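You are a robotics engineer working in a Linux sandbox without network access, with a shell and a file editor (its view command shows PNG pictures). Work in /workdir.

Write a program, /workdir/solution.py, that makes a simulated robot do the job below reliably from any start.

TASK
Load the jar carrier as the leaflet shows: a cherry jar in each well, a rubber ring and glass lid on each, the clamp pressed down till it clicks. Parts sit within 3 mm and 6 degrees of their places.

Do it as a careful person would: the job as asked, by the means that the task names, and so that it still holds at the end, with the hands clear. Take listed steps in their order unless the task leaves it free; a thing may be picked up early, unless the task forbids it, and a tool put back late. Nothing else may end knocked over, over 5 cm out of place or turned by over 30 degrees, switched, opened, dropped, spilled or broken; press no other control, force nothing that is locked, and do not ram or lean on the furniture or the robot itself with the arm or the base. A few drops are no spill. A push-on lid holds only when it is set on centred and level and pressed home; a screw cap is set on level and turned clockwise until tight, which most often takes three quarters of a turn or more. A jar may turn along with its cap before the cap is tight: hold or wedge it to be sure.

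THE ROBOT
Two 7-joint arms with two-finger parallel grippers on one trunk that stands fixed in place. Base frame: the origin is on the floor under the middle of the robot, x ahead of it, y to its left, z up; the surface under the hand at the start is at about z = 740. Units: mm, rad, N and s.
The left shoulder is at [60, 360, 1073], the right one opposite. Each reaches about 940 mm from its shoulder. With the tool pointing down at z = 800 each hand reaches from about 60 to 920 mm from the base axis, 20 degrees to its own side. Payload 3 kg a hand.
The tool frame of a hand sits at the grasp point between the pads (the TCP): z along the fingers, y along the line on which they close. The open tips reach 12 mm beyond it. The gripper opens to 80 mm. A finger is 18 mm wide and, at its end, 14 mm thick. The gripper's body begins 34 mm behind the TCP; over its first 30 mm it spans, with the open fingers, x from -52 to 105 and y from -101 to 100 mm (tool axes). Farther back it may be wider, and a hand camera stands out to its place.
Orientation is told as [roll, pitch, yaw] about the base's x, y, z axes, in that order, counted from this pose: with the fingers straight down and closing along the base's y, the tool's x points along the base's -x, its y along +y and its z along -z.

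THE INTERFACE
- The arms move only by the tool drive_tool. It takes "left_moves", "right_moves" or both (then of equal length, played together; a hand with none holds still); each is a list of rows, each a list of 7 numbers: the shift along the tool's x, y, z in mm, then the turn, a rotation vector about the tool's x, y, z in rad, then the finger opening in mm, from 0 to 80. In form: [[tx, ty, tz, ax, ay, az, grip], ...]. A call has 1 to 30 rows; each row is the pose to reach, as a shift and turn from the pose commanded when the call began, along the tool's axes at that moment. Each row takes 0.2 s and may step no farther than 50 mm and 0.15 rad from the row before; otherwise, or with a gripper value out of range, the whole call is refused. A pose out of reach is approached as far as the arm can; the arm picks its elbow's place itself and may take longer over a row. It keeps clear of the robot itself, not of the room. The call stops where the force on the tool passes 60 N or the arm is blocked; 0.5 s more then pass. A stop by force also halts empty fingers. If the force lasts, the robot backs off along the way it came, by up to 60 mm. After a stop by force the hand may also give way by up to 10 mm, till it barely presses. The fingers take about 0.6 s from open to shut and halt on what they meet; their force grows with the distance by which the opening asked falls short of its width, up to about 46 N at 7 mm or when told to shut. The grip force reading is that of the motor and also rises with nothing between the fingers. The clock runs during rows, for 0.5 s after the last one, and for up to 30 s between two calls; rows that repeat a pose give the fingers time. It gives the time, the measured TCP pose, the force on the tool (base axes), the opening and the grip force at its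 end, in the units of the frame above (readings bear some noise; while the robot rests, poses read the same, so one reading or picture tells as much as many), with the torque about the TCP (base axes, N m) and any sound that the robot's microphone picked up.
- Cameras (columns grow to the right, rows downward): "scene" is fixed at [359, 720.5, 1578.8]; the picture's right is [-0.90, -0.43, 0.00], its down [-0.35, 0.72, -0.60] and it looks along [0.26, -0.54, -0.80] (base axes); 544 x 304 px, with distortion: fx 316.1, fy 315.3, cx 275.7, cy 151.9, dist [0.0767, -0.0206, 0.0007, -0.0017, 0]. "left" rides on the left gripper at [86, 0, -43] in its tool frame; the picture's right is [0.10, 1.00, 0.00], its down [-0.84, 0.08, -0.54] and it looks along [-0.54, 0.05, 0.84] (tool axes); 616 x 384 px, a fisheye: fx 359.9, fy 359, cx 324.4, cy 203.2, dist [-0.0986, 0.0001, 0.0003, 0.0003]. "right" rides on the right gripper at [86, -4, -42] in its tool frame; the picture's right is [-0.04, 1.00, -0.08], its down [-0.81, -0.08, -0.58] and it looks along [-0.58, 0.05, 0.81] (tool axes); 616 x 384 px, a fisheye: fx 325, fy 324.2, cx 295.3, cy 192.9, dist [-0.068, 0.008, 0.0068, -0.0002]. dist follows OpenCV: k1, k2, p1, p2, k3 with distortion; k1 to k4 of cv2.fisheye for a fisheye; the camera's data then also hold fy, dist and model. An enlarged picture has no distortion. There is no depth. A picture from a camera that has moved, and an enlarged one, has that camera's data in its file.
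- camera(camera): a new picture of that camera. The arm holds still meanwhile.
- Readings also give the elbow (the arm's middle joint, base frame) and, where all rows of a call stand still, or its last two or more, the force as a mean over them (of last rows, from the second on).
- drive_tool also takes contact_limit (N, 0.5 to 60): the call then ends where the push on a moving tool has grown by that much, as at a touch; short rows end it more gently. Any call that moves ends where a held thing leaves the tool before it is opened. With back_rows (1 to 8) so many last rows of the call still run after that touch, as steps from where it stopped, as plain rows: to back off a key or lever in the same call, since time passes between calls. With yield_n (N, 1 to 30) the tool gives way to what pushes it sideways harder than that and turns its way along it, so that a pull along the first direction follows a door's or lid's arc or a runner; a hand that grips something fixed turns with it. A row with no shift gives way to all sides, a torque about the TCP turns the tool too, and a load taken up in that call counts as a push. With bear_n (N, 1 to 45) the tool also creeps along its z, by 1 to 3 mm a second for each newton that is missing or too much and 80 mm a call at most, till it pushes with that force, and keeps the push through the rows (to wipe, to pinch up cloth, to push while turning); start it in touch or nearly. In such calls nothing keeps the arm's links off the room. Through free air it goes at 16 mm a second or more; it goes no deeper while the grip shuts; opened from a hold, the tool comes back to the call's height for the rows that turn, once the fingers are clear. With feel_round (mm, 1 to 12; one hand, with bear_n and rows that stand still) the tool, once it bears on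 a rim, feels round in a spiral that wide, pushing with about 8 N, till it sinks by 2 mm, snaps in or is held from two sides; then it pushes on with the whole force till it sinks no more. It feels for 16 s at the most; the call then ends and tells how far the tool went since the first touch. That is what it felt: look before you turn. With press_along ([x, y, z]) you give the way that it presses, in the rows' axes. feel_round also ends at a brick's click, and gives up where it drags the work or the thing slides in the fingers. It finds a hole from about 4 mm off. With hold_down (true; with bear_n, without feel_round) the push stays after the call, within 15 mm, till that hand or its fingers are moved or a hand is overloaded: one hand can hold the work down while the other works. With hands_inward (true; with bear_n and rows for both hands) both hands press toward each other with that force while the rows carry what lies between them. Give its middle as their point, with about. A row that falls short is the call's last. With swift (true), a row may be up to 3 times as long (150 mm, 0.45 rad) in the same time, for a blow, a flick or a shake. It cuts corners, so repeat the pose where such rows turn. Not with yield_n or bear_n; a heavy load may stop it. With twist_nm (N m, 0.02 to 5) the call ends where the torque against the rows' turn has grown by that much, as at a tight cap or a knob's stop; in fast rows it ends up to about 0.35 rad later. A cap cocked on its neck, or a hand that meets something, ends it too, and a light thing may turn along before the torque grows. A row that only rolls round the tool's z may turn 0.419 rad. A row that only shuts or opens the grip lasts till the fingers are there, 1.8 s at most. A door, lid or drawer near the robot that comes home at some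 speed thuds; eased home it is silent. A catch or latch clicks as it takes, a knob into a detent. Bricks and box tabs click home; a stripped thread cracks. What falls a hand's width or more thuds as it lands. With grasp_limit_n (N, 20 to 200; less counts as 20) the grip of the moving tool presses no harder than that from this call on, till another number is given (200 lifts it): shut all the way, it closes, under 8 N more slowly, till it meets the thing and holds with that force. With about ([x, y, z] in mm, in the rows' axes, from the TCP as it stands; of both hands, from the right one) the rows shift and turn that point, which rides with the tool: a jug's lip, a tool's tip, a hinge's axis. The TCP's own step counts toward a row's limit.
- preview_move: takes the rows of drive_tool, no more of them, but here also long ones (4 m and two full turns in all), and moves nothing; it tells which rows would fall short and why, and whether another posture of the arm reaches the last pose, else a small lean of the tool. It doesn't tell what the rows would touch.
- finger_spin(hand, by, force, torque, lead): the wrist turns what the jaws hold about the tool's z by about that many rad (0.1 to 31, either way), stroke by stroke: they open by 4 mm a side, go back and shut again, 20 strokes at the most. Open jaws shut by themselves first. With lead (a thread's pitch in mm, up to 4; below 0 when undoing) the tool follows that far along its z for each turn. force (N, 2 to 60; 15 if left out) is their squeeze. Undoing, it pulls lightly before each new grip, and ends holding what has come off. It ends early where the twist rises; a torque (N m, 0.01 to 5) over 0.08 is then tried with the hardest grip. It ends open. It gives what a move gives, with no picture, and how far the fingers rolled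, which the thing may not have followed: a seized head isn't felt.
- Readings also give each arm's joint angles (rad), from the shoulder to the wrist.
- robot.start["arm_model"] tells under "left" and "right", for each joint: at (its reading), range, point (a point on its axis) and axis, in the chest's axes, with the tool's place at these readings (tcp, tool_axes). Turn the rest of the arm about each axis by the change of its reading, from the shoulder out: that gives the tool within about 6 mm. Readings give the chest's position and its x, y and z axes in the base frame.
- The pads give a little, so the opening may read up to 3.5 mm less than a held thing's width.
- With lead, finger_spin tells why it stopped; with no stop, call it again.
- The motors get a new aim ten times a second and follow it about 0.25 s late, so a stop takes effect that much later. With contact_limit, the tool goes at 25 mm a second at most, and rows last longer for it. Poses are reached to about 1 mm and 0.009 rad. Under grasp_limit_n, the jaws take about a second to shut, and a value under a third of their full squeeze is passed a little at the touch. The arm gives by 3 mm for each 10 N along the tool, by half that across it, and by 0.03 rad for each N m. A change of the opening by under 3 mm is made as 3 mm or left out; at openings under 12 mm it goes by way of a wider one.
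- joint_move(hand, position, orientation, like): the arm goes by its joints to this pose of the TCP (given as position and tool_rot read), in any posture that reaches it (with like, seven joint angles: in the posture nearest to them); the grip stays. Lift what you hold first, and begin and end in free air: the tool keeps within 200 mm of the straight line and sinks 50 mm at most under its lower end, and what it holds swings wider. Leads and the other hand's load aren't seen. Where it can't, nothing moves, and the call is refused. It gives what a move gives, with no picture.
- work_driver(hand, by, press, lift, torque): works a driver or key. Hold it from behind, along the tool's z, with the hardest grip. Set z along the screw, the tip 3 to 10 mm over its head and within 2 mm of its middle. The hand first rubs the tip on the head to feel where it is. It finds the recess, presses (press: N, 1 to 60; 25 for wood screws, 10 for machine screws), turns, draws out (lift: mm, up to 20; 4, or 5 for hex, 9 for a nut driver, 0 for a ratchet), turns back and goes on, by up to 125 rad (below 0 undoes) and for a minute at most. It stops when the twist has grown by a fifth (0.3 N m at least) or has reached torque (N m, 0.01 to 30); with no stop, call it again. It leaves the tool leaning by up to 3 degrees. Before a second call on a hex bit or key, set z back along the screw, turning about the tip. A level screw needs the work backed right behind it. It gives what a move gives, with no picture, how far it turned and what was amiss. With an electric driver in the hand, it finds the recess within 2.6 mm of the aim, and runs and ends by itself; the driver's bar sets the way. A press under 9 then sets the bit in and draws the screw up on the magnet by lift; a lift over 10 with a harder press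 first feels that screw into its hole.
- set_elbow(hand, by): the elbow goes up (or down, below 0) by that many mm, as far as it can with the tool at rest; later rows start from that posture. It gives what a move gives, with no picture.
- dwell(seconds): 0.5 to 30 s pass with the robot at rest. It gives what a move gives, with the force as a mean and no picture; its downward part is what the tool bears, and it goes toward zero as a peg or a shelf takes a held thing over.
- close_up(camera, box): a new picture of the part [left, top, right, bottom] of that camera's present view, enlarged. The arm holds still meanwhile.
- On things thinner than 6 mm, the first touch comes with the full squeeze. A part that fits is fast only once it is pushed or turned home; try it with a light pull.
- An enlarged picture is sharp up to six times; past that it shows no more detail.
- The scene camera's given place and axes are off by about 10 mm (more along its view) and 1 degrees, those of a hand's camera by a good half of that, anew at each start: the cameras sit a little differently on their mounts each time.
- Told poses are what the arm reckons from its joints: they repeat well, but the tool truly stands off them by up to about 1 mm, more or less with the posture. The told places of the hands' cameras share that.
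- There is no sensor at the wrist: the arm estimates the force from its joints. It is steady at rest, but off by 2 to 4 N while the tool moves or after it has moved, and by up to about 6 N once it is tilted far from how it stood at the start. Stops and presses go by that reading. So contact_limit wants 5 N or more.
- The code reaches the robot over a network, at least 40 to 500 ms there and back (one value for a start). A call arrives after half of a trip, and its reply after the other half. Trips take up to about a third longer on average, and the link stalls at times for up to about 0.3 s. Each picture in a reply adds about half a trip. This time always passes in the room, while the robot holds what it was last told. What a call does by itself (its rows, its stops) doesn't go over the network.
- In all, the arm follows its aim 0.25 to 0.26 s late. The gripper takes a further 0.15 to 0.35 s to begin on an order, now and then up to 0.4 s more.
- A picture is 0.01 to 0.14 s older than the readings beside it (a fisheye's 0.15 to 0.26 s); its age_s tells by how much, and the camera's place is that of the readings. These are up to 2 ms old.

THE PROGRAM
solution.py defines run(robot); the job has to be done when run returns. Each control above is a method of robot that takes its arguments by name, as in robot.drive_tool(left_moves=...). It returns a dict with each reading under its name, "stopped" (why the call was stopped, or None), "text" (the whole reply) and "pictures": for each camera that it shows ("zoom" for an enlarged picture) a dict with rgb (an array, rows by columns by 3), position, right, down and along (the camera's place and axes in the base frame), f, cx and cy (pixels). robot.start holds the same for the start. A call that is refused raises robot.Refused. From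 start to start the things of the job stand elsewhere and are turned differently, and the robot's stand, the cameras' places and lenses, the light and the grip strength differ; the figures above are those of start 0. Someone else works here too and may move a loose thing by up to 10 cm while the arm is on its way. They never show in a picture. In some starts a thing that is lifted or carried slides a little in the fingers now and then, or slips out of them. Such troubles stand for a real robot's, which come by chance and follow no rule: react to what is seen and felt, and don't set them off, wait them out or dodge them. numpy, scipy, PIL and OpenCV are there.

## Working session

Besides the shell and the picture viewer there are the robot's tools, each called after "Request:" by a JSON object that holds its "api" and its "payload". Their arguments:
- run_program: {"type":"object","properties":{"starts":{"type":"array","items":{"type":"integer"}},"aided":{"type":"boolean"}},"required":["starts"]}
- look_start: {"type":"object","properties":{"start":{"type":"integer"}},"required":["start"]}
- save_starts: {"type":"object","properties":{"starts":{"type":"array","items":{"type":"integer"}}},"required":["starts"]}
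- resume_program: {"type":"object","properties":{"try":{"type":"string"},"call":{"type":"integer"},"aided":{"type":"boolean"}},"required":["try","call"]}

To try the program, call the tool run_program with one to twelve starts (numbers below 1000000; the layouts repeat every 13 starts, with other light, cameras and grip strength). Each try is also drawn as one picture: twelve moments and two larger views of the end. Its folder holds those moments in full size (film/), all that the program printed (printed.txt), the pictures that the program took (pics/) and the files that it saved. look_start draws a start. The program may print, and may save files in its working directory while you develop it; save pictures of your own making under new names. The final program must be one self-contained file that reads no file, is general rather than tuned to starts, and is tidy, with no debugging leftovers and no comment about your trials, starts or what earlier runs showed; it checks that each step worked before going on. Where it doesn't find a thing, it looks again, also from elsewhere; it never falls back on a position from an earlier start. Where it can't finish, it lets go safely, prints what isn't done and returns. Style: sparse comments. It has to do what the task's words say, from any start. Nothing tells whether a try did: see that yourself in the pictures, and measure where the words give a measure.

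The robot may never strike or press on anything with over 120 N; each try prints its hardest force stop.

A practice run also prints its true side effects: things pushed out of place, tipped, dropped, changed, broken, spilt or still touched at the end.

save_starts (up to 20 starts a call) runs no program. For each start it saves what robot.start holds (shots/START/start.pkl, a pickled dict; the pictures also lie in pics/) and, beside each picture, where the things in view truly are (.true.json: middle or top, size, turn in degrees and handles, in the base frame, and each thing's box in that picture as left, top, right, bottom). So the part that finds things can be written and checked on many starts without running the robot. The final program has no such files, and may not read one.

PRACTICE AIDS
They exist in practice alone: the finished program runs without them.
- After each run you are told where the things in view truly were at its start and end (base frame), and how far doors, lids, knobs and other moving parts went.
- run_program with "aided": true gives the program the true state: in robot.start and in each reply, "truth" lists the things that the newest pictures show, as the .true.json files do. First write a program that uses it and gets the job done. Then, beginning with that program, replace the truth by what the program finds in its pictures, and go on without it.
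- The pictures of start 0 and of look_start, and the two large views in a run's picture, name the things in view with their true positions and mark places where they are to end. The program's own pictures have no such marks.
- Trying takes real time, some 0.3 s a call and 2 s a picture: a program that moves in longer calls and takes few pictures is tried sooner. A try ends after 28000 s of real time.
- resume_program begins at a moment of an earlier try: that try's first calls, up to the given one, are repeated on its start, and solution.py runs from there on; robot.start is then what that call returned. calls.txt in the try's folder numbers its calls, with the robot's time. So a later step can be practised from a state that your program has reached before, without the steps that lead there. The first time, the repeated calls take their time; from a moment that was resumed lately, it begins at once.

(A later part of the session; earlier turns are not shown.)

```bash
cd /workdir; sed -n 420,800p dev/main.py
```

```text
        return np.array([roll, pitch, easy + wrap(yaw - easy)]), easy

    def wrist(self, tool):
        z = tool.R[:, 2]
        inward = np.cross(z, np.cross(self.shoulder - tool.p, z))
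        return tool.p - 207 * z + 88 * inward / np.linalg.norm(inward)

    def reach(self, tool):
        """How far the wrist is from the shoulder, straight and over the ground."""
        wrist = self.wrist(tool)
        return np.linalg.norm(wrist - self.shoulder), gap(wrist, self.shoulder)

    def strain(self, tool):
        """A cost that grows toward the limits of the arm and is infinite beyond them."""
        stretch, radius = self.reach(tool)
        if stretch > 714 or radius < 205:
            return np.inf
        angles, easy = self.angles(tool)
        twist = abs(angles[2] - easy)
        return np.inf if twist > 2.65 else max(0, stretch - 690, 225 - radius) / 2 + max(0, twist - 2) * 10

    def aloft(self, pose):
        """An easy pose high above the table, in the same direction."""
        return Pose(self.shoulder * FLAT + 520 * unit(self.bearing(pose)) + ALOFT * UP, tool_axes())

    def resting(self):
        return self.pose.near(self.rest, 10, 0.1)

    def twisted(self):
        return abs(self.reply[self.side + "_joint angles"][2]) > 1.3

    def heard_click(self):
        return "snap" in self.reply["text"] or "click" in self.reply["text"]

    def load(self):
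        """The held part's points in the tool's frame."""
        return self.hold.grip.inverse()(self.hold.kind.body * self.hold.scale)

    def room(self, tool, points, boxes):
        """The distance of the points from each of these boxes of the tool, and from the forearm."""
        low, high = np.transpose(boxes, (1, 0, 2))[:, :, None]
        local = tool.inverse()(points[gap(points, tool.p) < 150 + 250 * tool.tilt()])
        hand = np.linalg.norm(np.maximum(np.maximum(low - local, local - high), 0), axis=2).min(1, initial=99)
        wrist = self.wrist(tool)
        back = (self.shoulder - wrist) / np.linalg.norm(self.shoulder - wrist)
        inner = np.cross(back, tool.R[:, 2])
        inner *= self.sign / np.linalg.norm(inner)
        balls = wrist + np.array([a * back + b * inner for a in (0, 50, 100, 150) for b in (0, 40, 78)])
        high_points = points[points[:, 2] > wrist[2] - 130]
        return np.append(hand, np.linalg.norm(high_points - balls[:, None], axis=2).min(initial=199) - 54)

    def route(self, start, goal, step):
        """Poses along the straight way, bent where that would leave the arm's range."""
        (a, _), (b, _) = self.angles(start), self.angles(goal)
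        count = int(max(np.linalg.norm(goal.p - start.p) / step, np.abs(b - a).sum() / 0.14)) + 1
        stretches, radii = zip(self.reach(start), self.reach(goal))
        poses = []
        for share in np.arange(1, count + 1) / count:
            pose = Pose(start.p + share * (goal.p - start.p), tool_axes(*(a + share * (b - a))))
            stretch, radius = self.reach(pose)
            outward = max(min(250, *radii) - radius, 0) - max(stretch - max(700, *stretches), 0)
            poses.append(pose.shifted(outward * unit(self.bearing(pose))))
        return poses

    def command(self, control, goal, **arguments):
        """Calls a control that is to end at the goal, and checks that a held part is still there."""
        try:
            self.read(control(**arguments))
        except self.robot.Refused as refusal:
            raise Setback(f"the {self.side} arm refused a move: {refusal}") from None
        halted = self.reply["stopped"] or "out of reach" in self.reply["text"]
        self.aim = self.pose if halted else goal
        if self.hold and abs(self.width - self.hold.kind.width * self.hold.scale) > 3.8:
            self.release()
            raise Setback(f"the {self.released.kind.name} is not in the fingers")
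        return not self.reply["stopped"] and (not halted or self.pose.near(goal, 3, 0.03))

    def drive(self, poses, **limits):
        """Runs through the poses and tells whether the last one was reached."""
        for first in range(0, len(poses), 30):
            batch = poses[first:first + 30]
            steps = [self.aim.inverse() @ pose for pose in batch]
            rows = [np.r_[step.p, step.rotvec(), self.opening].tolist() for step in steps]
            if not self.command(self.robot.drive_tool, batch[-1], **{self.side + "_moves": rows}, **limits):
                return False
        return True

    def move(self, *goals):
        poses = []
        for start, goal in zip((self.aim,) + goals, goals):
            poses += self.route(start, goal, 30) + [goal]
        if not self.drive(poses) or not self.pose.near(goals[-1], 8, 0.05):
            self.aim = self.pose
            raise Setback(f"the {self.side} arm did not get there")

    def swing(self, goal):
        """Moves by the joints into the posture with the elbow up."""
        base = -self.sign * self.bearing(goal)
        if not self.command(self.robot.joint_move, goal, hand=self.side, position=goal.p.tolist(),
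                            orientation=[0, 0, 0], like=[base, 0, 0, 2.2, 0, 1.0, base]):
            raise Setback(f"the {self.side} arm did not swing round")

    def raise_elbow(self):
        elbow, wrist = self.reply[self.side + "_elbow"] - self.shoulder, self.wrist(self.pose) - self.shoulder
        if abs(np.cross(wrist, elbow)[2]) > 70 * gap(wrist, 0):
            self.command(self.robot.set_elbow, self.aim, hand=self.side, by=300)

    def lower(self, goal, step, force=8, beyond=0):
        """Goes to the goal, or beyond it, till a touch, making up for the arm's lag; gives the height left."""
        foot = self.hold.grip.inverse().p if self.hold else TIP * UP
        end = goal.shifted(self.aim(foot) - self.pose(foot)).raised(-beyond)
        self.drive(self.route(self.aim, end, step), contact_limit=force)
        return self.pose.p[2] - goal.p[2]

    def feel_round(self, goal):
        """Feels for the hole under a held part; gives the height left."""
        self.drive([self.aim] * 2, bear_n=8, feel_round=4)
        self.aim = self.pose
        return self.pose.p[2] - goal.p[2]

    def release(self):
        if self.hold:
            self.released, self.hold = Part(self.hold.kind, self.pose @ self.hold.grip.inverse()), None

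    def open(self, opening):
        self.release()
        self.opening = float(min(opening, 80))
        self.drive([self.aim] * 2)

    def shut(self, hold):
        self.opening = 0.0
        self.drive([self.aim] * 4, grasp_limit_n=20 if hold.kind is RING else 200)
        self.hold = hold

    def look(self, centre=None, radius=0.0):
        """The whole picture, or an enlarged one round a point, with the fingers blanked out."""
        if centre is None:
            picture = self.robot.camera(camera=self.side)["pictures"][self.side]
        else:
            camera, size = self.pose @ self.mount, np.array(np.shape(self.lens["rgb"])[1::-1])
            middle = np.clip(project(self.lens, camera, centre), 20, size - 20)
            half = self.lens["f"] * radius / np.linalg.norm(centre - camera.p)
            box = np.clip([middle - half, middle + half], 0, size).astype(int).ravel().tolist()
            picture = self.robot.close_up(camera=self.side, box=box)["pictures"]["zoom"]
        view = View(self, picture)
        return view.without(view.tool(corners(box + [[-2], [2]])) for box in finger_boxes(self.width))


# The job

Way = namedtuple("Way", "cost arm grip spin")
LEANS = (0.0, 0.15, 0.25, 0.35, 0.5, 0.65, 0.8)


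def cheapest(ways):
    return min(ways, key=lambda way: way.cost, default=Way(np.inf, None, None, 0.0))


class Job:
    def __init__(self, robot):
        self.arms = [Arm(robot, "right", (380, -440), (-30, -360)),
                     Arm(robot, "left", (340, 570), (280, 600))]
        self.table, self.scale = 740.0, 1.0
        self.carrier = self.leaflet = self.ground = self.clutter = None
        self.loose, self.loaded, self.on_table, self.failed, self.missed = [], [], [], [], []
        self.surveys, self.calibrated, self.clicked = 0, False, False

    # What stands where

    def seat(self, kind, well):
        return self.carrier @ Pose(((0 if well is None else WELLS[well]) + kind.seat * UP) * self.scale)

    def wanted(self, kind):
        return (1 if kind is CLAMP else 4) - sum(done is kind for done, _ in self.loaded)

    def body(self, kind, pose):
        return pose(kind.body * self.scale)

    def loaded_bodies(self):
        return [self.body(kind, self.seat(kind, well)) for kind, well in self.loaded]

    def grounded(self, pose):
        return Pose(pose.p * FLAT + self.table * UP).spun(pose.yaw())

    def astray(self, part):
        """Whether a loose part lies on the carrier."""
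        return gap(part.pose.p, self.carrier.p) < (CARRIER.radius + part.kind.radius - 13) * self.scale

    def obstacles(self, but=None):
        if self.carrier is None:
            return np.empty((0, 3))
        return np.vstack([self.body(CARRIER, self.carrier), self.leaflet(LEAFLET), *self.loaded_bodies()]
                         + [self.body(part.kind, part.pose) for part in self.loose if part is not but])

    def survey(self):
        """Pictures of the whole table, from other places each time."""
        ahead, yaw = ((0, 0.0), (70, 0.3), (30, -0.3))[self.surveys % 3]
        self.surveys += 1
        views = []
        for arm in self.arms:
            inner, outer = arm.lookouts
            for x, y, pitch in ((400, inner, 0.2), (560, inner, 0), (560, outer, 0), (420, outer, 0.15)):
                self.travel(arm, Pose((x + ahead, y, 1120), tool_axes(0, pitch, yaw)))
                views.append(arm.look())
        return views

    def take_stock(self, views):
        ground = grid((660, 180, self.table), 480, 780)
        if not self.calibrated:
            place = next(sightings(views, CARRIER, ground, self.scale), None)
            if place is None:
                raise Setback("the carrier is not in sight")
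            self.carrier, self.loose = Pose(place), []
        self.leaflet = find_leaflet(views, ground, self.carrier.p)
        clutter = roughness(views, ground)
        views = [view.without([self.leaflet(LEAFLET), *self.loaded_bodies()]) for view in views]
        self.loose = [part for part in self.loose if self.astray(part)]
        for kind in (JAR, CLAMP, RING, LID):
            places = (p for p in sightings(views, kind, ground, self.scale) if self.unclaimed(p))
            count = self.wanted(kind) + sum(part.kind is kind for part in self.missed)
            for place in itertools.islice(places, count):
                self.loose.append(Part(kind, Pose(place)))
        for part in self.loose + [Part(CARRIER, self.carrier)]:
            clutter[gap(ground, part.pose.p) < part.kind.radius * self.scale + 12] = 0
            self.on_table.append(part.pose.p[:2])
        self.ground, self.clutter = ground, cv2.GaussianBlur(clutter, (0, 0), 3)

    def unclaimed(self, place):
        back, side, _ = self.leaflet.inverse()(place)
        return (back < -15 or abs(side) > 230) and all(gap(place, part.pose.p) > 40 for part in self.loose)

    # Planning

    def other(self, arm):
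        return next(other for other in self.arms if other is not arm)

    @contextlib.contextmanager
    def trying(self, arm, tool):
        """Makes later plans avoid a tool pose at which a step went wrong."""
        try:
            yield
        except Setback:
            self.failed.append((arm, tool))
            raise

    def grips(self, kind, lean):
        height = kind.tips * self.scale + TIP * np.cos(lean) + 8 * np.sin(lean)
        return [Pose((0, side * RING_WALL * self.scale, height), tool_axes(pitch=lean))
                for side in ((-1, 1) if kind is RING else (0,))]

    def cost(self, arm, tool, opening, points):
        other, strain = self.other(arm), arm.strain(tool)
        if strain == np.inf or min(gap(tool.p, other.rest.p), gap(tool.p, other.shoulder)) < 330:
            return np.inf
        room = arm.room(tool, points, HAND + finger_boxes(opening))
        room = np.append(room, tool(HAND_CORNERS)[:, 2].min() - self.table)
        if room.min() < 1:
            return np.inf
        cost = strain + np.sum(np.maximum(15 - room, 0) ** 2) / 15
        if tool.p[2] < self.table + 45:
            cells = (tool(np.outer([-1, 1], [0, opening / 2 + 14, 0])) - self.ground[0, 0]) / CELL
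            rows, cols = np.clip(cells[:, :2], 0, np.array(self.clutter.shape) - 1).astype(int).T
            cost += 40 * self.clutter[rows, cols].sum()
        return cost + 40 * sum(who is arm and tool.near(pose, 30, 0.6) for who, pose in self.failed)

    def way(self, arm, place, grip, opening, points, square=False, extra=0.0):
        """The best turn of a grip about the place of a part; square allows quarter turns only."""
        ways = []
        for spin in np.arange(0, 2 * np.pi, QUARTER if square else QUARTER / 6):
            tool = place.spun(spin) @ grip
            cost = self.cost(arm, tool, opening, points)
            if cost < np.inf:
                swing = abs(arm.angles(tool)[0][2] - arm.angles(arm.aim)[0][2])
                ways.append(Way(extra + cost + 2 * np.sqrt(swing), arm, grip, spin))
        return cheapest(ways)

    def opening(self, kind, play):
        return kind.width * self.scale + play

    def seat_ways(self, kind, well):
        """The arms and grips that can seat a part, with the tool as upright as may be."""
        seat, points, ways = self.seat(kind, well), self.obstacles(), []
        for lean in LEANS:
            extra = lean * (200 if kind in (RING, CLAMP) else 60)
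            if extra < cheapest(ways).cost + 25:
                ways += [self.way(arm, seat, grip, self.opening(kind, 10), points, kind.fourfold, extra)
                         for arm in self.arms for grip in self.grips(kind, lean)]
        if cheapest(ways).cost == np.inf:
            raise Setback(f"no hand can reach the seat of the {kind.name}")
        return [way for way in ways if way.cost < cheapest(ways).cost + 25]

    def direct_way(self, part, seat_ways):
        points = self.obstacles(part)
        picks = [self.way(way.arm, self.footing(part), way.grip, self.opening(part.kind, 16), points,
                          part.kind.fourfold) for way in seat_ways]
        return cheapest(pick._replace(cost=pick.cost + way.cost - cheapest(seat_ways).cost)
                        for pick, way in zip(picks, seat_ways))

    def any_way(self, place, grips, opening, points):
        """The best way to a place with either arm; grips gives the grips for a lean."""
        ways = []
        for lean in LEANS:
            extra = 25 + 40 * lean
            if extra < cheapest(ways).cost:
                ways += [self.way(arm, place, grip, opening, points, extra=extra)
                         for arm in self.arms for grip in grips(lean)]
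        return cheapest(ways)

    def pick_way(self, part, seat_ways):
        """The best way to pick a part up, and whether that hold can seat it."""
        way = direct = self.direct_way(part, seat_ways)
        if direct.cost > 25:
            way = cheapest([direct, self.any_way(self.footing(part), lambda lean: self.grips(part.kind, lean),
                                                 self.opening(part.kind, 16), self.obstacles(part))])
        return way, way is direct

    @staticmethod
    def footing(part):
        """A ring levels itself between the pads; other parts are gripped as they lean."""
        return Pose(part.pose.p) if part.kind is RING else part.pose

    def free_places(self, kind, near):
        """Bare spots of the table, best first."""
        radius = kind.radius * self.scale
        size = int((radius + 20) / CELL) * 2 + 1
        disc = cv2.getStructuringElement(cv2.MORPH_ELLIPSE, (size, size))
        clutter = cv2.filter2D(self.clutter, -1, disc / disc.sum())[::6, ::6].ravel()
        places = self.ground[::6, ::6].reshape(-1, 3)
        inside = Delaunay(self.on_table, qhull_options="QJ").find_simplex(places[:, :2]) >= 0
        places, clutter = places[inside], clutter[inside]
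        points = self.obstacles()
        room = np.array([gap(points, place).min() - radius for place in places])
        score = 300 * clutter + np.maximum(40 - room, 0) + gap(places, near) / 30
        return [Pose(places[i]) for i in np.argsort(score) if room[i] > 8]

    # Moving

    def park(self, arm):
        if not arm.resting():
            self.rise(arm)
            arm.swing(arm.rest)

    def rise(self, arm):
        if arm.pose.p[2] < ALOFT - 70:
            self.cross(arm, arm.aloft(arm.pose))

    def travel(self, arm, goal):
        self.park(self.other(arm))
        if arm.resting() or arm.twisted() and not arm.hold:
            self.rise(arm)
            arm.swing(arm.aloft(goal))
        self.cross(arm, goal)

    def cross(self, arm, goal):
        """Up, over and down, at a level that clears everything on the way."""
        points, boxes = self.obstacles(), HAND + finger_boxes(arm.width)
        if arm.hold:
            boxes = boxes + [(arm.load().min(0), arm.load().max(0))]
        lowest = 40 + arm.hold.grip.p[2] if arm.hold else 110
        for level in self.table + np.arange(lowest, 340, 10):
            ends = [pose.raised(max(level - pose.p[2], 0)) for pose in (arm.aim, goal)]
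            if all(arm.room(pose, points, boxes).min() > 12 for pose in arm.route(*ends, 20)):
                break
        arm.move(*(end for end, pose in zip(ends, (arm.aim, goal)) if end.p[2] > pose.p[2]), goal)
        arm.raise_elbow()

    # Getting the bearings

    def touch_table(self, arm):
        grip, points = Pose(TIP * UP, tool_axes()), self.obstacles()
        for place in self.free_places(LID, arm.shoulder + (480, -150 * arm.sign, 0)):
            way = self.way(arm, place, grip, 24, points)
            if way.cost < 10:
                tool = place.spun(way.spin) @ grip
                arm.open(24)
                self.travel(arm, tool.raised(100))
                if arm.lower(tool.raised(22), 5) < 3 and arm.lower(tool.raised(-25), 1.6, 6) > 3:
                    height = arm.pose.p[2] - TIP
                    arm.move(tool.raised(100))
                    return height
                self.failed.append((arm, tool))
```

```bash
cd /workdir; sed -n 800,1170p dev/main.py; cat dev/hook.py; cat dev/b.sh
```

```text
                self.failed.append((arm, tool))
                break
        raise Setback("the table was not felt")

    def calibrate(self, arm):
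        """Finds the camera's true mount from views all round one part; gives the parts' scale."""
        points, plans = self.obstacles(), []
        for part in self.loose:
            top = self.grounded(part.pose).raised(part.kind.look.height)
            tools = [top.spun(arm.bearing(top) + arm.sign * spin) @ Pose(offset, tool_axes()) for spin, offset in
                     ((0, (-60, 120, 260)), (0, (-60, -120, 260)), (1.4, (-10, 0, 120)), (0, (-10, 0, 120)),
                      (-1.4, (-30, 0, 120)), (-2.9, (-10, 0, 120)))]
            cost = sum(self.cost(arm, tool, 80, points) for tool in tools) + abs(gap(top.p, arm.shoulder) - 550) / 20
            plans.append((cost + {RING: 0, LID: 20, JAR: 30, CLAMP: 30}[part.kind], part, top, tools))
        for cost, part, top, tools in sorted(plans, key=lambda plan: plan[0])[:4]:
            if cost == np.inf:
                break
            found = self.circle_part(arm, part.kind, top, tools)
            if found.quality > 0.55 and found.pose.tilt() < 0.025:
                return found.scale
            arm.mount = arm.told_mount
        raise Setback(f"the {arm.side} camera could not be calibrated")

    def circle_part(self, arm, kind, top, tools):
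        guess, views, seeds = self.grounded(top), [], []
        arm.open(80)
        for tool in tools:
            self.travel(arm, tool)
            views.append(arm.look(top.p, kind.radius + 35))
            found = best(search(views[-1], kind, guess, self.scale, (-12, 0, 12), depth=5))
            if found.quality < 0.5:
                return found
            seeds.append(found.pose)
        spread = (20, 20, 0, 0.05, 0.05, kind.fourfold, 0.05, 4, 4, 8, 0.008, 0.008, 0.008)
        return fit(views, kind.edges, self.grounded(seeds[0]), self.scale, spread, (12, 2.5, 1.2, 0.8), seeds)

    def check_carrier(self):
        grip = Pose((-40, 0, 210), tool_axes())
        for _ in range(2):
            points = self.obstacles()
            way = cheapest(self.way(arm, self.carrier, grip, 80, points) for arm in self.arms)
            if way.cost == np.inf:
                raise Setback("the carrier is out of reach")
            tool = self.carrier.spun(way.spin) @ grip
            self.travel(way.arm, tool)
            view = way.arm.look(self.carrier.p, 130).without(self.loaded_bodies())
            found = best(search(view, CARRIER, self.carrier, self.scale))
            if found.quality > 0.5:
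                spin = wrap(found.pose.yaw() - self.carrier.yaw(), QUARTER)
                self.carrier = self.grounded(Pose(found.pose.p, self.carrier.R).spun(spin))
                return
            self.failed.append((way.arm, tool))
            guesses = map(self.carrier.shifted, grid(0, 110, 110)[::6, ::6].reshape(-1, 3))
            found = best(fits(way.arm.look(), plate_edges, guesses, self.scale, (10, 10, 1.2), WIDE))
            if found.quality > 0.3:
                self.carrier = self.grounded(found.pose)
        raise Setback("the carrier is not where it was")

    def get_bearings(self):
        views = self.survey()
        self.take_stock(views)
        heights = [self.touch_table(arm) for arm in reversed(self.arms)]
        self.table = np.mean([height for height in heights if height < min(heights) + 3])
        scales = []
        for arm in self.arms:
            scales.append(self.calibrate(arm))
            self.scale = np.mean(scales)
        self.take_stock(views)
        self.check_carrier()
        self.calibrated = True

    # Handling one part

    def inspect(self, arm, part):
        kind, guess = part.kind, self.grounded(part.pose)
        if self.astray(part):
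            heights = np.arange(0, part.pose.p[2] - self.table + 8, 8)
            view = arm.look(guess.p + (heights.mean() + kind.look.height) * UP, kind.radius + 55)
            taken = [self.seat(kind, well) for done, well in self.loaded if done is kind]
            found = best(found for found in search(view, kind, guess, self.scale, heights, 4, 0.15, 3)
                         if not any(seat.near(found.pose, 12, 9) for seat in taken))
        else:
            view = arm.look(guess.p + kind.look.height * UP, kind.radius + 28)
            found = best(search(view, kind, guess, self.scale))
            if found.quality < 0.8:
                propped = best(search(view, kind, guess, self.scale, (3, 8, 14), 4, 0.15))
                found = propped if propped.quality > found.quality + 0.15 else found
        if found.quality < 0.6:
            self.loose.remove(part)
            self.missed.append(part)
            raise Setback(f"the {kind.name} is not where it was")
        flat = found.pose.tilt() < 0.04 and found.pose.p[2] < self.table + 3.5
        part.pose = self.grounded(found.pose) if flat else found.pose

    def approach(self, part, seat_ways):
        """Brings a hand over the part and measures it; gives the way to pick it up."""
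        way, direct = self.pick_way(part, seat_ways)
        for attempt in range(4):
            if way.cost == np.inf:
                raise Setback(f"no hand can get at the {part.kind.name}")
            arm, tool = way.arm, self.footing(part).spun(way.spin) @ way.grip
            hover = tool.raised(100 if part.kind is CLAMP else 70)
            if attempt and arm.pose.near(hover, 20, 0.3):
                break
            with self.trying(arm, tool):
                arm.open(self.opening(part.kind, 16))
                self.travel(arm, hover)
                self.inspect(arm, part)
            if attempt < 3:
                way, direct = self.pick_way(part, seat_ways)
        return way, direct

    def pick(self, part, way):
        kind, arm, grip = part.kind, way.arm, way.grip
        footing = self.footing(part).spun(way.spin)
        tool, tips = footing @ grip, kind.tips * self.scale
        if kind is RING:
            tool = tool.raised((footing.p - tool.p) * FLAT @ part.pose.R[:, 2])
        with self.trying(arm, tool):
            if arm.lower(tool.shifted((kind.height * self.scale - tips + 6) * footing.R[:, 2]), 5) > 4:
                raise Setback(f"something is in the way above the {kind.name}")
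            if kind is JAR:
                left = arm.lower(tool, 3)
            else:
                clearance = tips if kind is LID else 1
                left = arm.lower(tool.raised(-clearance), 1, 6, beyond=6)
                arm.move(arm.aim.raised(clearance if left > -3.5 else -left))
            if left > 3.5:
                raise Setback(f"the fingers did not get round the {kind.name}")
        self.loose.remove(part)
        arm.shut(Hold(kind, grip, self.scale))
        arm.move(arm.aim.raised(15))

    def check_hold(self, arm):
        """Measures how the part sits in the fingers; tells whether it could."""
        kind, grip, scale = arm.hold
        if kind is RING and arm.pose.tilt() < 0.1:
            return True  # upright pads centre a ring by its wall
        guess = arm.pose @ grip.inverse()
        view = arm.look(guess(kind.look.height * scale * UP), min(kind.radius + 14, 60))
        if kind is RING:
            found = fit([view], kind.edges, guess, scale, (2, 0.3, 2, 0.1, 0.1), NEAR)
            if found.quality > 0.7:
                arm.hold = Hold(kind, Pose(found.pose.p, guess.R).inverse() @ view.tool, scale)
            return True
        for shifts, tilts in (([0], [0]), ((-8, -4, 0, 4, 8), (-0.2, -0.1, 0, 0.1, 0.2))):
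            guesses = [guess.nudged(np.array([shift, 0, -slide, 0, tilt, 0]))
                       for slide in range(-3, 16, 3) for shift in shifts for tilt in tilts]
            found = best(fits(view, kind.edges, guesses, scale, (2, 0.7, 1.5, 0.01, 0.03, 0.05 * kind.fourfold)))
            if found.quality > (0.4 if kind is CLAMP else 0.7):
                arm.hold = Hold(kind, found.pose.inverse() @ view.tool, scale)
                return True
        return False

    def set_down(self, arm, seat_ways=None):
        """Sets the held part on a bare spot, from which one of the seat ways can take it on."""
        kind, points = arm.hold.kind, self.obstacles()
        for place in self.free_places(kind, arm.pose.p):
            way = self.way(arm, place, arm.hold.grip, self.opening(kind, 12), points)
            part = Part(kind, place.spun(way.spin))
            if way.cost < 15 and (not seat_ways or self.direct_way(part, seat_ways).cost < 8):
                break
        else:
            raise Setback(f"there is no room to set the {kind.name} down")
        with self.trying(arm, part.pose @ arm.hold.grip):
            self.travel(arm, part.pose.raised(40) @ arm.hold.grip)
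            sure = self.check_hold(arm)
            left = arm.lower(part.pose @ arm.hold.grip, 2, 6, beyond=8)
            if left > 5 and sure and self.check_hold(arm) and arm.pose.p[2] - arm.hold.grip.p[2] > self.table + 6:
                raise Setback("the spot is not free")
        arm.open(self.opening(kind, 12))
        self.loose.append(part)
        arm.move(arm.aim.raised(70))
        return part

    def check_seat(self, arm, kind, well):
        seat, hidden = self.seat(kind, well), [arm.pose(arm.load() * 1.03)]
        if kind in (RING, LID):
            guess, shape = self.seat(JAR, well), jar_edges if kind is RING else ringed_jar_edges
            view, spin = arm.look(seat.p, 45), 0
        else:
            guess, shape = self.carrier, carrier_edges
            view, spin = arm.look(self.grounded(seat).p, 85 if kind is JAR else 115), 0.02
            hidden += self.loaded_bodies() + [self.carrier(POST * self.scale)]
        found = fit([view.without(hidden)], shape, guess, self.scale, (3, 3, 1.2, 0, 0, spin), NEAR)
        if found.quality < (0.25 if kind is LID else 0.4):
            raise Setback(f"the seat of the {kind.name} is not where it was")
        if guess is self.carrier:
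            self.carrier = self.grounded(found.pose)
        return found.pose @ guess.inverse() @ seat

    def insert(self, arm, tool, seat, feel):
        """Lowers the held part into its seat and lets go; tells whether it went in."""
        kind = arm.hold.kind
        rise, slack = (kind.entry - kind.seat) * self.scale, 15 if kind is CLAMP else 3.2
        if arm.lower(tool.raised(rise + 6), 5) > 4:
            return False
        if kind is RING:
            self.drop_ring(arm, tool.raised(rise), seat)
            return True
        left = arm.lower(tool, 2 if kind is CLAMP else 1.3, 7, beyond=6)
        if left > slack and (not feel or arm.feel_round(tool) > slack):
            return False
        if kind is CLAMP and not self.press(arm):
            return False
        arm.open(self.opening(kind, 10))
        return True

    def press(self, arm):
        for force in (20, 33, 46, 56):
            if not arm.heard_click():
                arm.lower(arm.pose, 1, force, beyond=8 + force / 3)
        self.clicked = arm.heard_click()
        return self.clicked

    def drop_ring(self, arm, tool, seat):
        """The inner finger stops on the jar's rim, and after letting go wipes the ring off that rim."""
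        outward = (tool.p - seat.p) * FLAT / gap(tool.p, seat.p)
        arm.lower(tool, 1, 5, beyond=8)
        arm.move(arm.aim.shifted(0.7 * UP + outward))
        arm.open(16)
        arm.move(arm.aim.shifted(3 * outward), arm.aim.shifted(6 * outward))

    def put(self, arm, well):
        """Seats the held part; gives the seat as this arm's camera sees it."""
        kind = arm.hold.kind
        seat, rise = self.seat(kind, well), (kind.entry - kind.seat) * self.scale
        way = self.way(arm, seat, arm.hold.grip, self.opening(kind, 10), self.obstacles(), kind.fourfold)
        with self.trying(arm, seat.spun(way.spin) @ arm.hold.grip):
            for attempt in range(4):
                self.travel(arm, seat.spun(way.spin).raised(rise + 35) @ arm.hold.grip)
                if not self.check_hold(arm):
                    raise Setback(f"the {kind.name} sits badly in the fingers")
                seat = self.check_seat(arm, kind, well)
                if self.insert(arm, seat.spun(way.spin) @ arm.hold.grip, seat, feel=attempt > 0):
                    arm.move(arm.aim.raised(90 if kind is CLAMP else 65))
                    return seat
            raise Setback(f"the {kind.name} did not go home")

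    def check_seated(self, arm, kind, seat):
        """Where the part at the seat is, or None if it is not seen there."""
        view = arm.look(seat.p + kind.look.height * UP, kind.radius + 18)
        guesses = [seat.shifted((x, y, 5)) for x in (-4, 0, 4) for y in (-4, 0, 4)] + [seat, seat.raised(12)]
        found = fit([view], kind.edges, seat, self.scale, (2, 2, 1.2, 0.02, 0.02, 0.05 * kind.fourfold), NEAR)
        if found.quality < 0.8:
            found = best([found] + fits(view, kind.edges, guesses, self.scale, (4, 4, 3, 0.15, 0.15)))
        return found.pose if found.quality > 0.45 else None

    @staticmethod
    def sits(pose, seat):
        return pose is not None and gap(pose.p, seat.p) < 5 and abs(pose.p[2] - seat.p[2]) < 3.5 and pose.tilt() < 0.07

    def reseat_ring(self, ring, seat):
        """Circles the shut fingertips inside the ring, just above the rim that it is caught on."""
        rim = seat.raised((RING.entry - RING.seat) * self.scale)
        way = self.any_way(rim, lambda lean: [Pose(grip.p * UP, grip.R) for grip in self.grips(RING, lean)[:1]],
                           0, self.obstacles() - 10 * UP)
        if way.cost == np.inf:
            raise Setback("no hand can get at the ring")
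        arm, middle = way.arm, rim.spun(way.spin) @ way.grip
        middle = middle.shifted((rim.p - middle(TIP * UP)) * FLAT)
        start = middle.shifted(np.clip(ring.p - seat.p, -25, 25) * FLAT / 2)
        arm.open(0)
        self.travel(arm, start.raised(20))
        if arm.lower(start, 1.5, 5) < 1.5:
            circuit = [middle.shifted(middle.R @ (u * (10, 8, 0)) * FLAT)
                       for u in unit(np.linspace(0, 2.5 * np.pi, 25))]
            lag = arm.aim.p - arm.pose.p
            arm.drive([pose.shifted(lag) for pose in (middle, *circuit, middle)], contact_limit=8)
        arm.move(arm.aim.raised(65))
        return self.check_seated(arm, RING, seat)

    # The whole job

    def choose(self, kind, seat_ways):
        def order(part):
            misses = sum(gap(part.pose.p, missed.pose.p) < 20 for missed in self.missed)
            return misses, gap(part.pose.p, self.carrier.p)

        parts = sorted((part for part in self.loose if part.kind is kind), key=order)
        for part in parts:
            if self.pick_way(part, seat_ways)[0].cost < np.inf:
                return part
        raise Setback(f"no hand can get at a {kind.name}" if parts else f"no {kind.name} is in sight")

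    def settle(self, part, seat):
        """Tells whether a part sits in its seat, after easing a ring that is nearly there into it."""
        for _ in range(3):
            if part.kind is RING and not self.sits(part.pose, seat) and seat.near(Pose(part.pose.p, seat.R), 25, 1):
                part.pose = self.reseat_ring(part.pose, seat) or part.pose
        return self.clicked if part.kind is CLAMP else self.sits(part.pose, seat)

    def load(self, kind, well):
        seat_ways = self.seat_ways(kind, well)
        part = self.choose(kind, seat_ways)
        for _ in range(4):
            way, direct = self.approach(part, seat_ways)
            if self.settle(part, self.seat(kind, well)):
                break
            self.pick(part, way)
            if not direct:
                part = self.set_down(way.arm, seat_ways)
                continue
            seat = self.put(way.arm, well)
            part = Part(kind, self.check_seated(way.arm, kind, seat) or seat.raised(30))
            way.arm.released = None
            self.loose.append(part)
            if self.settle(part, seat):
                break
        else:
            raise Setback(f"the {kind.name} does not stay in its seat")
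        self.loose.remove(part)
        self.loaded.append((kind, well))

    def let_go(self):
        """Backs the hands away from the work, sets down what they hold and parks them."""
        for arm in sorted(self.arms, key=Arm.resting):
            if arm.released and self.astray(arm.released):
                self.loose.append(arm.released)
            arm.released = None
            if arm.pose.p[2] < self.table + 200 and not arm.hold:
                arm.open(max(arm.width + 6, 16))
                arm.drive(arm.route(arm.aim, arm.aim.raised(70), 15))
            arm.raise_elbow()
            if arm.hold:
                self.set_down(arm)
            self.park(arm)

    def persist(self, step, *args):
        for attempt in range(6):
            try:
                if attempt:
                    self.let_go()
                    if self.calibrated:
                        self.check_carrier()
                        self.take_stock(self.survey())
                return step(*args)
            except Setback as setback:
                print("Setback:", setback)
        raise Setback("too many setbacks")

    def finish(self):
        for attempt in range(4):
            with contextlib.suppress(Setback):
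                for arm in self.arms:
                    if arm.hold and attempt > 1:
                        arm.lower(arm.pose.raised(self.table - arm.pose.p[2]), 2, 6)
                        arm.open(arm.width + 10)
                return self.let_go()


def run(robot):
    warnings.simplefilter("ignore", RuntimeWarning)
    job = Job(robot)
    try:
        job.persist(job.get_bearings)
        wells = sorted(range(4), key=lambda well: -job.seat(JAR, well).p[0])
        for kind, well in itertools.product((JAR, RING, LID), wells):
            job.persist(job.load, kind, well)
        job.persist(job.check_carrier)
        job.persist(job.load, CLAMP, None)
        print("The carrier is loaded and the clamp has clicked.")
    except Setback as setback:
        left = [f"{job.wanted(kind)} x {kind.name}" for kind in (JAR, RING, LID, CLAMP) if job.wanted(kind)]
        print(f"Stopped after {setback}. Not loaded: {', '.join(left)}.")
    job.finish()


# ---- development hook ----
import pickle, time, sys, traceback, builtins
np.set_printoptions(precision=1, suppress=True, linewidth=200)
_N={'ring':'rubber ring','lid':'glass lid','jar':'cherry jar','clamp':'lid clamp','carrier':'jar carrier','plate':'jar carrier'}
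class _G: calls=0; truth=[]; fits=[]; where=['-']; depth=0; clock=0; job=None; pics={}; meta={}; log=[]; digest=[]; reply=None
def _log(*a): _G.log.append(' '.join(map(str,a)))
def print(*a): _log('>>>',*a); _G.digest.append('%d '%_G.calls+' '.join(map(str,a))[:90])
class _Robot:
    def __init__(s,r): s._r=r; s.start=r.start; s.Refused=r.Refused
    def __getattr__(s,n):
        f=getattr(s._r,n)
        def g(**k):
            o=f(**k); _G.calls+=1; _G.clock=o.get('clock',_G.clock)
            if o.get('pictures'):
                _G.truth=o.get('truth') or []
                for p in o['pictures'].values(): p['truth']=_G.truth; p['call']=_G.calls
            x=[l for l in o['text'].split('\n') if 'heard' in l or 'reach' in l or 'felt' in l or 'feel' in l]
            if n=='set_elbow': _log('   elbow',_G.calls,k['hand'],_G.reply[k['hand']+'_joint angles'][:3],o[k['hand']+'_joint angles'][:3])
            if 'feel_round' in k: _log('   feel',o['text'].replace('\n',' | ')[-400:])
            if x or (o['stopped'] and 'contact_limit' not in k): _log('   !',_G.calls,o['stopped'],x)
            if 'left_position' in o: _G.reply=o
            return o
        return g
def _err(name,pose,T,h):
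    c=pose(np.array([0,0,h/2]));T=[t for t in T if t['name']==_N[name]]
    if not T: return 'at %s tilt %.1f'%(c,np.degrees(pose.tilt()))
    t=min(T,key=lambda t:np.linalg.norm(t['centre']-c));s='err %s tilt %.1f/%s'%(c-t['centre'],np.degrees(pose.tilt()),t.get('tilt'))
    if name in('clamp','carrier') and 'yaw' in t: s+=' dyaw %.1f'%wrap(np.degrees(pose.yaw())-t['yaw'],90)
    return s
def _keep(v):
    c=v.picture['call']
    if c not in _G.pics: _G.pics[c]=dict(v.picture,rgb=cv2.imencode('.png',np.asarray(v.picture['rgb']))[1])
    return dict(call=c,mask=np.packbits(np.isnan(v.log[...,0])),side=v.arm.side,told=(v.arm.told_mount.p,v.arm.told_mount.R),mount=(v.arm.mount.p,v.arm.mount.R))
_K={k.name:k for k in(JAR,RING,LID,CLAMP,CARRIER)};_K['plate']=CARRIER
def _record(r):
    V,shape,pose,scale,spread,_=_G.meta[id(r)];name=[n for n in _K if n in shape.__name__.split('_')][-1];arm=V[0].arm
    if _G.where[-1]=='check_hold': pose=arm.pose@arm.hold.grip.inverse()
    if _G.where[-1]!='circle_part' or len(V)>1 or r.quality<.7:
        _log('   fit',V[-1].picture['call'],_G.where[-1],name,'q %.2f'%r.quality,'moved',r.pose.p-pose.p,_err(name,r.pose,V[-1].picture['truth'],_K[name].height*r.scale))
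    if _G.where[-1]=='check_hold' and name!='ring' and np.linalg.norm(r.pose.p-pose.p)>4: print('slid',name,r.pose.p-pose.p)
    _G.fits.append(dict(views=[_keep(v) for v in V],name=_K[name].name,shape=shape.__name__,where=_G.where[-1],guess=(pose.p,pose.R),scale=scale,spread=spread,result=(r.pose.p,r.pose.R),q=r.quality,table=_G.job.table,held=arm.hold and arm.hold.kind.name))
_fit,_fits,_best=fit,fits,best
def fit(V,shape,pose,scale,spread,*a,**k):
    r=_fit(V,shape,pose,scale,spread,*a,**k);_G.meta[id(r)]=(V,shape,pose,scale,spread,r)
    if not _G.depth: _record(r)
    return r
def fits(*a,**k):
    _G.depth+=1
    try: return _fits(*a,**k)
    finally: _G.depth-=1
def best(c):
    r=_best(c)
    if id(r) in _G.meta: _record(r)
    return r
def _show(a):
    return a.side if isinstance(a,Arm) else a.name if isinstance(a,Kind) else '%s%s'%(a.kind.name,a.pose.p.round()) if isinstance(a,Part) else '' if isinstance(a,list) else '%.4g'%a if isinstance(a,float) else '%s cost %.0f lean %.0f'%(a.arm.side,a.cost,np.degrees(a.grip.tilt())) if isinstance(a,Way) else ' '.join(map(_show,a)) if isinstance(a,tuple) else '' if isinstance(a,Pose) else str(a)
def _wrap(n,loud):
    f=getattr(Job,n)
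    def g(s,*a,**k):
        _G.job=s;_G.where.append(n)
        if len(_G.where)<4: _G.meta.clear()
        if loud: _log('[%d %.0fs] %s'%(_G.calls,_G.clock,n),_show(a))
        if n=='reseat_ring': print('reseat')
        try: r=f(s,*a,**k)
        finally: _G.where.pop()
        if n=='insert' and not r: print('insert failed')
        if n in('touch_table','calibrate'): _log('   ->',_show(r),*([a[0].mount.p-a[0].told_mount.p] if n=='calibrate' else []))
        if n=='pick': _log('   -> w',a[1].arm.width,'rot',np.degrees(a[1].arm.angles(a[1].arm.pose)[0]))
        if n=='take_stock':
            T=[t for v in a[0] for t in v.picture['truth']];_G.fits.append(dict(views=[_keep(v) for v in a[0]],name='survey',where=n,table=s.table,scale=s.scale))
            C=[t for t in T if t['name']=='jar carrier']
            _log('   stock',' '.join('%s(%d,%d)%s'%(p.kind.name,*p.pose.p[:2],'/%d'%min([gap(p.pose.p,np.array(t['centre'])) for t in T if t['name']==_N[p.kind.name]]+[999]) if T else '') for p in s.loose+[Part(CARRIER,s.carrier)]),'table %.1f scale %.3f'%(s.table,s.scale),C and (C[0]['foot_top_z'][0],C[0]['size'][0]/200))
        return r
    setattr(Job,n,g)
for _n in('touch_table','calibrate','pick','put','set_down','load','take_stock','press','reseat_ring','stand_up'):
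    if hasattr(Job,_n): _wrap(_n,1)
for _n in list(vars(Job)):
    if _n.startswith(('check_','inspect','find_','circle_')): _wrap(_n,0)
_lower=Arm.lower
def _l(s,goal,step,*a,**k):
    r=_lower(s,goal,step,*a,**k)
    if step<5 or s.reply['stopped'] or abs(r)>1.5: _log('   lower',_G.calls,'left %.1f'%r,'xy',(s.pose.p-goal.p)[:2],'z %.1f'%(s.pose.p[2]-_G.job.table),'F',s.reply[s.side+'_wrist_force'],(s.reply['stopped'] or '')[:18])
    return r
Arm.lower=_l
_run=run
def run(robot):
    t=time.process_time();t1=time.time()
    try: _run(_Robot(robot))
    except Exception: _log(traceback.format_exc());print('EXC',traceback.format_exc()[-90:])
    pickle.dump((_G.fits,_G.pics),open('fits.pkl','wb'));_log('cpu %.0f real %.0f'%(time.process_time()-t,time.time()-t1))
    open('log.txt','w').write('\n'.join(_G.log)+'\n');builtins.print('; '.join(_G.digest)[:700])
#!/bin/sh
cd /workdir && cat dev/main.py dev/hook.py $1 > solution.py && python -c "import solution"
```

```bash
cd /workdir/runs; for s in 1 5 6 8 22 24 29; do echo "=== $s"; grep -n -B6 -A5 'Setback' 016_start$s/log.txt | cut -c1-210; done | head -170
```

```text
=== 1
91-   fit 201 inspect ring q 1.00 moved [ 0.5  1.8 -0.6] err [-0.5 -0.2 -0.1] tilt 0.0/0
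92-[201 391s] pick ring[ 911. -178.  741.] right cost 55 lean 29
93-   lower 203 left 0.1 xy [0.3 0. ] z 14.5 F [-1.3, 1.3, 1.2] stopped in row 14 
94-   -> w 4.7 rot [  0.   28.9 165.1]
95-[206 402s] set_down right 
96-   fit 208 check_hold ring q 1.00 moved [ 1.2 -0.3 -2.1] err [ 0.3  1.1 -0.4] tilt 4.5/5
97:>>> Setback: the ring is not in the fingers
98-   fit 216 check_carrier carrier q 0.91 moved [-0.6 -0.5  0.4] err [-0.7 -0.2  1. ] tilt 0.0/0 dyaw 0.5
99-[234 447s] take_stock 
100-   stock clamp(547,552)/2 ring(825,-112)/2 lid(727,-127)/2 lid(527,-117)/0 lid(557,-207)/3 lid(342,172)/7 carrier(512,198)/0 table 741.0 scale 1.036 (741.0, 1.035)
101-[234 447s] load ring 1
102-   fit 239 inspect ring q 1.00 moved [ 1.6  1.5 -0.8] err [-0.4  0.  -0.3] tilt 0.0/0
=== 5
91-   fit 181 check_seated ring q 0.99 moved [0.6 0.2 0.5] err [-0.1 -0.6  0.3] tilt 0.2/0
92-[181 348s] load ring 1
93-   fit 184 inspect ring q 1.00 moved [1.6 1.5 0. ] err [-0.4 -0.5  0.8] tilt 0.0/0
94-[184 353s] pick ring[347.  42. 745.] left cost 0 lean 0
95-   lower 186 left 0.0 xy [-0.2  0.2] z 12.1 F [-0.4, 1.4, 1.7] stopped in row 13 
96-   ! 188 stopped in row 2 (left hand): the held thing left the tool; the commanded pose is now the measured one []
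97:>>> Setback: the ring is not in the fingers
98-   fit 196 check_carrier carrier q 0.88 moved [-0.1  0.5 -0.2] err [-0.7 -0.8  0.3] tilt 0.0/0 dyaw 0.1
99-[217 409s] take_stock 
100-   stock clamp(532,697)/1 ring(477,-205)/2 ring(340,40)/3 lid(460,-80)/2 lid(685,22)/3 lid(552,-102)/1 lid(387,245)/7 carrier(581,361)/1 table 745.2 scale 1.062 (745.0, 1.065)
101-[217 409s] load ring 1
102-   fit 220 inspect ring q 1.00 moved [2.4 1.4 0.1] err [-0.6 -0.6 -0.1] tilt 0.0/0
--
146-   fit 302 check_seated lid q 0.89 moved [ 1.   0.6 -1.1] err [-0.5 -0.2 -0.8] tilt 0.7/0
147-[302 585s] load lid 1
148-   fit 305 inspect lid q 0.97 moved [ 0.6  2.3 -0.3] err [-1.4  0.3  0.4] tilt 0.0/0
149-[305 591s] pick lid[461. -78. 745.] left cost 1 lean 0
150-   lower 307 left 0.3 xy [-0.2 -0.1] z 12.3 F [0.0, -0.5, 2.4] stopped in row 26 
151-   ! 310 stopped in row 2 (left hand): the held thing left the tool; the commanded pose is now the measured one []
152:>>> Setback: the lid is not in the fingers
153-   fit 317 check_carrier carrier q 0.87 moved [ 0.   0.2 -0.4] err [-0.7 -0.6  0.1] tilt 0.0/0 dyaw 0.0
154-[338 651s] take_stock 
155-   stock clamp(535,697)/1 lid(550,-100)/4 lid(457,-77)/2 carrier(581,361)/0 table 745.2 scale 1.062 (745.0, 1.065)
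156-[338 651s] load lid 1
157-   fit 341 inspect lid q 0.97 moved [ 2.4 -0.  -0. ] err [-0.1  0.5  0.6] tilt 0.0/0
=== 6
140-   fit 272 inspect lid q 0.98 moved [-0.6 -2.5  0.2] err [-0.6  0.5  0.1] tilt 0.0/0
141-[272 514s] pick lid[ 449. -108.  743.] left cost 0 lean 0
142-   lower 274 left -0.2 xy [-0.5 -0.1] z 11.8 F [-1.0, -0.2, 3.5] stopped in row 24 
143-   -> w 55.6 rot [ 0.  0. -0.]
144-[277 527s] put left 2
145-   ! 278 stopped in row 4 (left hand): the held thing left the tool; the commanded pose is now the measured one []
146:>>> Setback: the lid is not in the fingers
147-   fit 285 check_carrier carrier q 0.91 moved [-0.3  0.6  1. ] err [-1.1  0.1  1.5] tilt 0.0/0 dyaw -0.3
148-[306 575s] take_stock 
149-   stock clamp(660,635)/1 lid(452,-100)/3 carrier(497,311)/1 table 742.7 scale 1.021 (742.0, 1.025)
150-[306 575s] load lid 2
151-   fit 309 inspect lid q 0.98 moved [-0.1  3.9 -0.6] err [-0.6  0.9 -0.7] tilt 0.0/0
=== 8
46-   fit 112 inspect jar q 0.99 moved [ 1.8 -2.4 -0.3] err [-0.7 -0.4 -0.2] tilt 0.0/0
47-[112 213s] pick jar[441. 595. 735.] left cost 0 lean 0
48-   lower 114 left 0.2 xy [ 0.3 -0.1] z 55.2 F [-0.7, -1.0, -1.5] 
49-   -> w 51.7 rot [  0.    0.3 -75.2]
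50-[116 222s] put left 2
51-   ! 117 stopped in row 4 (left hand): the held thing left the tool; the commanded pose is now the measured one []
52:>>> Setback: the jar is not in the fingers
53-   fit 124 check_carrier carrier q 0.92 moved [-2.   0.1  0.2] err [-2.1  0.6  0.4] tilt 0.0/0 dyaw -0.2
54-[145 268s] take_stock 
55-   stock jar(445,595)/4 jar(447,760)/6 clamp(637,550)/1 ring(860,40)/3 ring(622,-70)/3 ring(572,75)/1 ring(717,292)/2 lid(655,72)/3 lid(675,-2)/1 lid(465,-82)/3 lid(447,22)/4 carrier(530,331)/2 table 734.5 s
56-[145 268s] load jar 2
57-   fit 148 inspect jar q 0.99 moved [1.3 3.5 0.2] err [-0.7 -0.5  0.3] tilt 0.0/0
=== 22
114-   lower 226 left -0.9 xy [ 0.1 -0.2] z 89.4 F [0.7, 1.0, 1.2] stopped in row 10 
115-   fit 231 check_seated ring q 0.98 moved [-0.3  0.3  0.3] err [0.  0.  1.1] tilt 0.5/0
116-[231 468s] load lid 3
117-   fit 234 inspect lid q 0.98 moved [ 3.9 -0.6 -0.1] err [-0.6  0.9  0.5] tilt 0.0/0
118-[234 475s] pick lid[686. -98. 742.] left cost 8 lean 0
119-   lower 236 left -0.0 xy [ 0.5 -0.7] z 12.0 F [-0.7, 1.9, -1.4] stopped in row 25 
120:>>> Setback: the lid is not in the fingers
121-   fit 246 check_carrier carrier q 0.94 moved [-0.8 -1.4  1.9] err [-1.4  0.2  2.2] tilt 0.0/0 dyaw -0.3
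122-[267 536s] take_stock 
123-   stock clamp(752,477)/2 lid(680,-275)/3 lid(687,-190)/2 lid(572,-97)/2 lid(542,-167)/1 carrier(739,218)/1 table 741.5 scale 1.005 (741.0, 1.01)
124-[267 536s] load lid 3
125-   fit 270 inspect lid q 0.98 moved [ 2.9  1.6 -0.3] err [0.4 0.1 0.2] tilt 0.0/0
=== 24
34-   fit 102 inspect jar q 0.96 moved [5.1 0.5 0.6] err [-0.4 -0.5  0.6] tilt 0.0/0
35-[102 198s] pick jar[463. 245. 749.] left cost 0 lean 0
36-   lower 104 left 0.4 xy [0.9 0.2] z 59.4 F [-1.1, 0.2, 0.6] 
37-   -> w 55.7 rot [0.2 0.1 0. ]
38-[106 206s] put left 0
39-   ! 107 stopped in row 4 (left hand): the held thing left the tool; the commanded pose is now the measured one []
40:>>> Setback: the jar is not in the fingers
41-   fit 114 check_carrier carrier q 0.87 moved [-0.2  0.7  0.8] err [-0.3  0.4  1.1] tilt 0.0/0 dyaw 0.5
42-[135 251s] take_stock 
43-   stock jar(472,237)/5 jar(460,357)/3 jar(502,477)/4 clamp(672,487)/2 ring(665,-145)/2 ring(677,-270)/1 ring(847,-130)/1 ring(830,-220)/1 lid(502,100)/5 lid(547,-162)/2 lid(430,-180)/3 lid(497,-342)/1 carri
44-[135 251s] load jar 0
45-   fit 138 inspect jar q 0.96 moved [2.6 0.6 0.8] err [0.1 0.1 0.8] tilt 0.0/0
--
84-   fit 203 inspect ring q 1.00 moved [-0.8 -0.3 -0.1] err [ 0.7 -0.3 -0.1] tilt 0.0/0
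85-[203 382s] pick ring[ 847. -130.  749.] right cost 45 lean 20
86-   lower 205 left 0.6 xy [ 0.2 -0.3] z 14.6 F [-0.8, 0.7, -2.0] stopped in row 13 
87-   -> w 4.2 rot [ -0.1  20.1 195. ]
88-[208 393s] set_down right 
89-   ! 209 stopped in row 6 (right hand): the held thing left the tool; the commanded pose is now the measured one []
90:>>> Setback: the ring is not in the fingers
91-   fit 216 check_carrier carrier q 0.95 moved [ 0.  -0.5  0.3] err [-0.5  0.1  0.6] tilt 0.0/0 dyaw 0.6
92-[237 442s] take_stock 
93-   stock clamp(675,490)/1 ring(787,-122)/0 ring(677,-270)/1 ring(827,-220)/1 lid(497,-337)/4 lid(547,-160)/1 lid(500,105)/2 lid(430,-177)/3 carrier(667,144)/0 table 749.5 scale 1.022 (749.0, 1.02)
94-[237 442s] load ring 0
95-   fit 242 inspect ring q 1.00 moved [-0.2 -0.5  0.2] err [ 0.3 -0.   0.2] tilt 0.0/0
--
124-   fit 300 inspect ring q 1.00 moved [1.  0.8 0.1] err [ 0.5 -0.2  0.1] tilt 0.0/0
125-[300 575s] pick ring[ 679. -269.  749.] right cost 4 lean 0
126-   lower 302 left 0.2 xy [0.  0.2] z 12.2 F [0.9, -0.3, -1.5] stopped in row 14 
127-   -> w 5.8 rot [  0.1   0.1 -59.9]
128-[305 586s] put right 1
129-   ! 306 stopped in row 5 (right hand): the held thing left the tool; the commanded pose is now the measured one []
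130:>>> Setback: the ring is not in the fingers
131-   fit 313 check_carrier carrier q 0.95 moved [0.7 0.1 0.2] err [0.2 0.1 0.5] tilt 0.0/0 dyaw 0.2
132-[331 627s] take_stock 
133-   stock clamp(675,490)/1 ring(662,-282)/1 lid(547,-160)/1 lid(497,-340)/2 lid(497,105)/4 lid(432,-177)/0 carrier(668,144)/0 table 749.5 scale 1.022 (749.0, 1.02)
134-[331 627s] load ring 1
135-   fit 336 inspect ring q 1.00 moved [0.9 1.2 0.2] err [ 0.4 -0.3  0.2] tilt 0.0/0
--
158-[380 732s] set_down right 
159-   fit 382 check_hold lid q 1.00 moved [ 0.9  0.  -1.3] err [-0.3 -0.3  0.2] tilt 0.9/0
160-   lower 383 left -0.1 xy [0.6 0.4] z 15.8 F [0.5, -0.4, -1.5] stopped in row 23 
161-   fit 391 inspect lid q 0.94 moved [-1.3  5.1  0.2] err [-1.3  0.1 -0.2] tilt 0.0/0
162-[391 756s] pick lid[ 644. -130.  749.] left cost 0 lean 0
163-   lower 393 left 7.5 xy [-0.4  0.4] z 19.5 F [-0.7, -0.8, 0.8] stopped in row 17 
164:>>> Setback: the fingers did not get round the lid
165-   fit 401 check_carrier carrier q 0.93 moved [-0.2 -0.3  0. ] err [-0.  -0.2  0.3] tilt 0.0/0 dyaw 0.4
166-[419 806s] take_stock 
167-   stock clamp(675,490)/1 lid(642,-130)/2 lid(430,-180)/3 lid(497,-342)/1 carrier(667,143)/0 table 749.5 scale 1.022 (749.0, 1.02)
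168-[419 806s] load lid 0
169-   fit 422 inspect lid q 0.98 moved [1.1 0.5 0.1] err [-1.4  0.5 -0.3] tilt 0.0/0
=== 29
30-   fit 89 check_seat carrier q 0.87 moved [-0.5  0.2 -0.5] err [-0.1 -0.3 -0.5] tilt 0.0/0 dyaw -0.0
31-   lower 91 left 0.3 xy [ 0.1 -0.2] z 64.2 F [-2.0, -0.3, -0.8] stopped in row 19 
32-   fit 94 check_seated jar q 0.98 moved [-0.3 -0.5  0.3] err [-0.1 -0.5 -0.3] tilt 0.1/0
33-[94 196s] load jar 0
34-   fit 97 inspect jar q 0.31 moved [ 4.  -4.   0.3] err [-5.5  3.   0.1] tilt 0.0/0
35-   fit 97 inspect jar q 0.29 moved [ 1.2 -1.  -0.6] err [-14.1  16.5   7.2] tilt 1.6/0
36:>>> Setback: the jar is not where it was
37-   fit 104 check_carrier carrier q 0.88 moved [-0.4 -0.2 -0.3] err [-0.5 -0.5 -0.3] tilt 0.0/0 dyaw -0.0
38-[125 254s] take_stock 
39-   stock jar(522,702)/2 jar(515,462)/4 jar(427,677)/3 clamp(697,577)/2 ring(415,300)/1 ring(765,-5)/2 ring(505,-187)/1 ring(400,205)/2 lid(620,-60)/3 lid(540,0)/2 lid(382,12)/3 lid(457,-20)/3 carrier(621,295
40-[125 254s] load jar 0
41-   fit 128 inspect jar q 0.97 moved [ 3.8  2.5 -0. ] err [-0.2 -0.  -0.2] tilt 0.0/0
```

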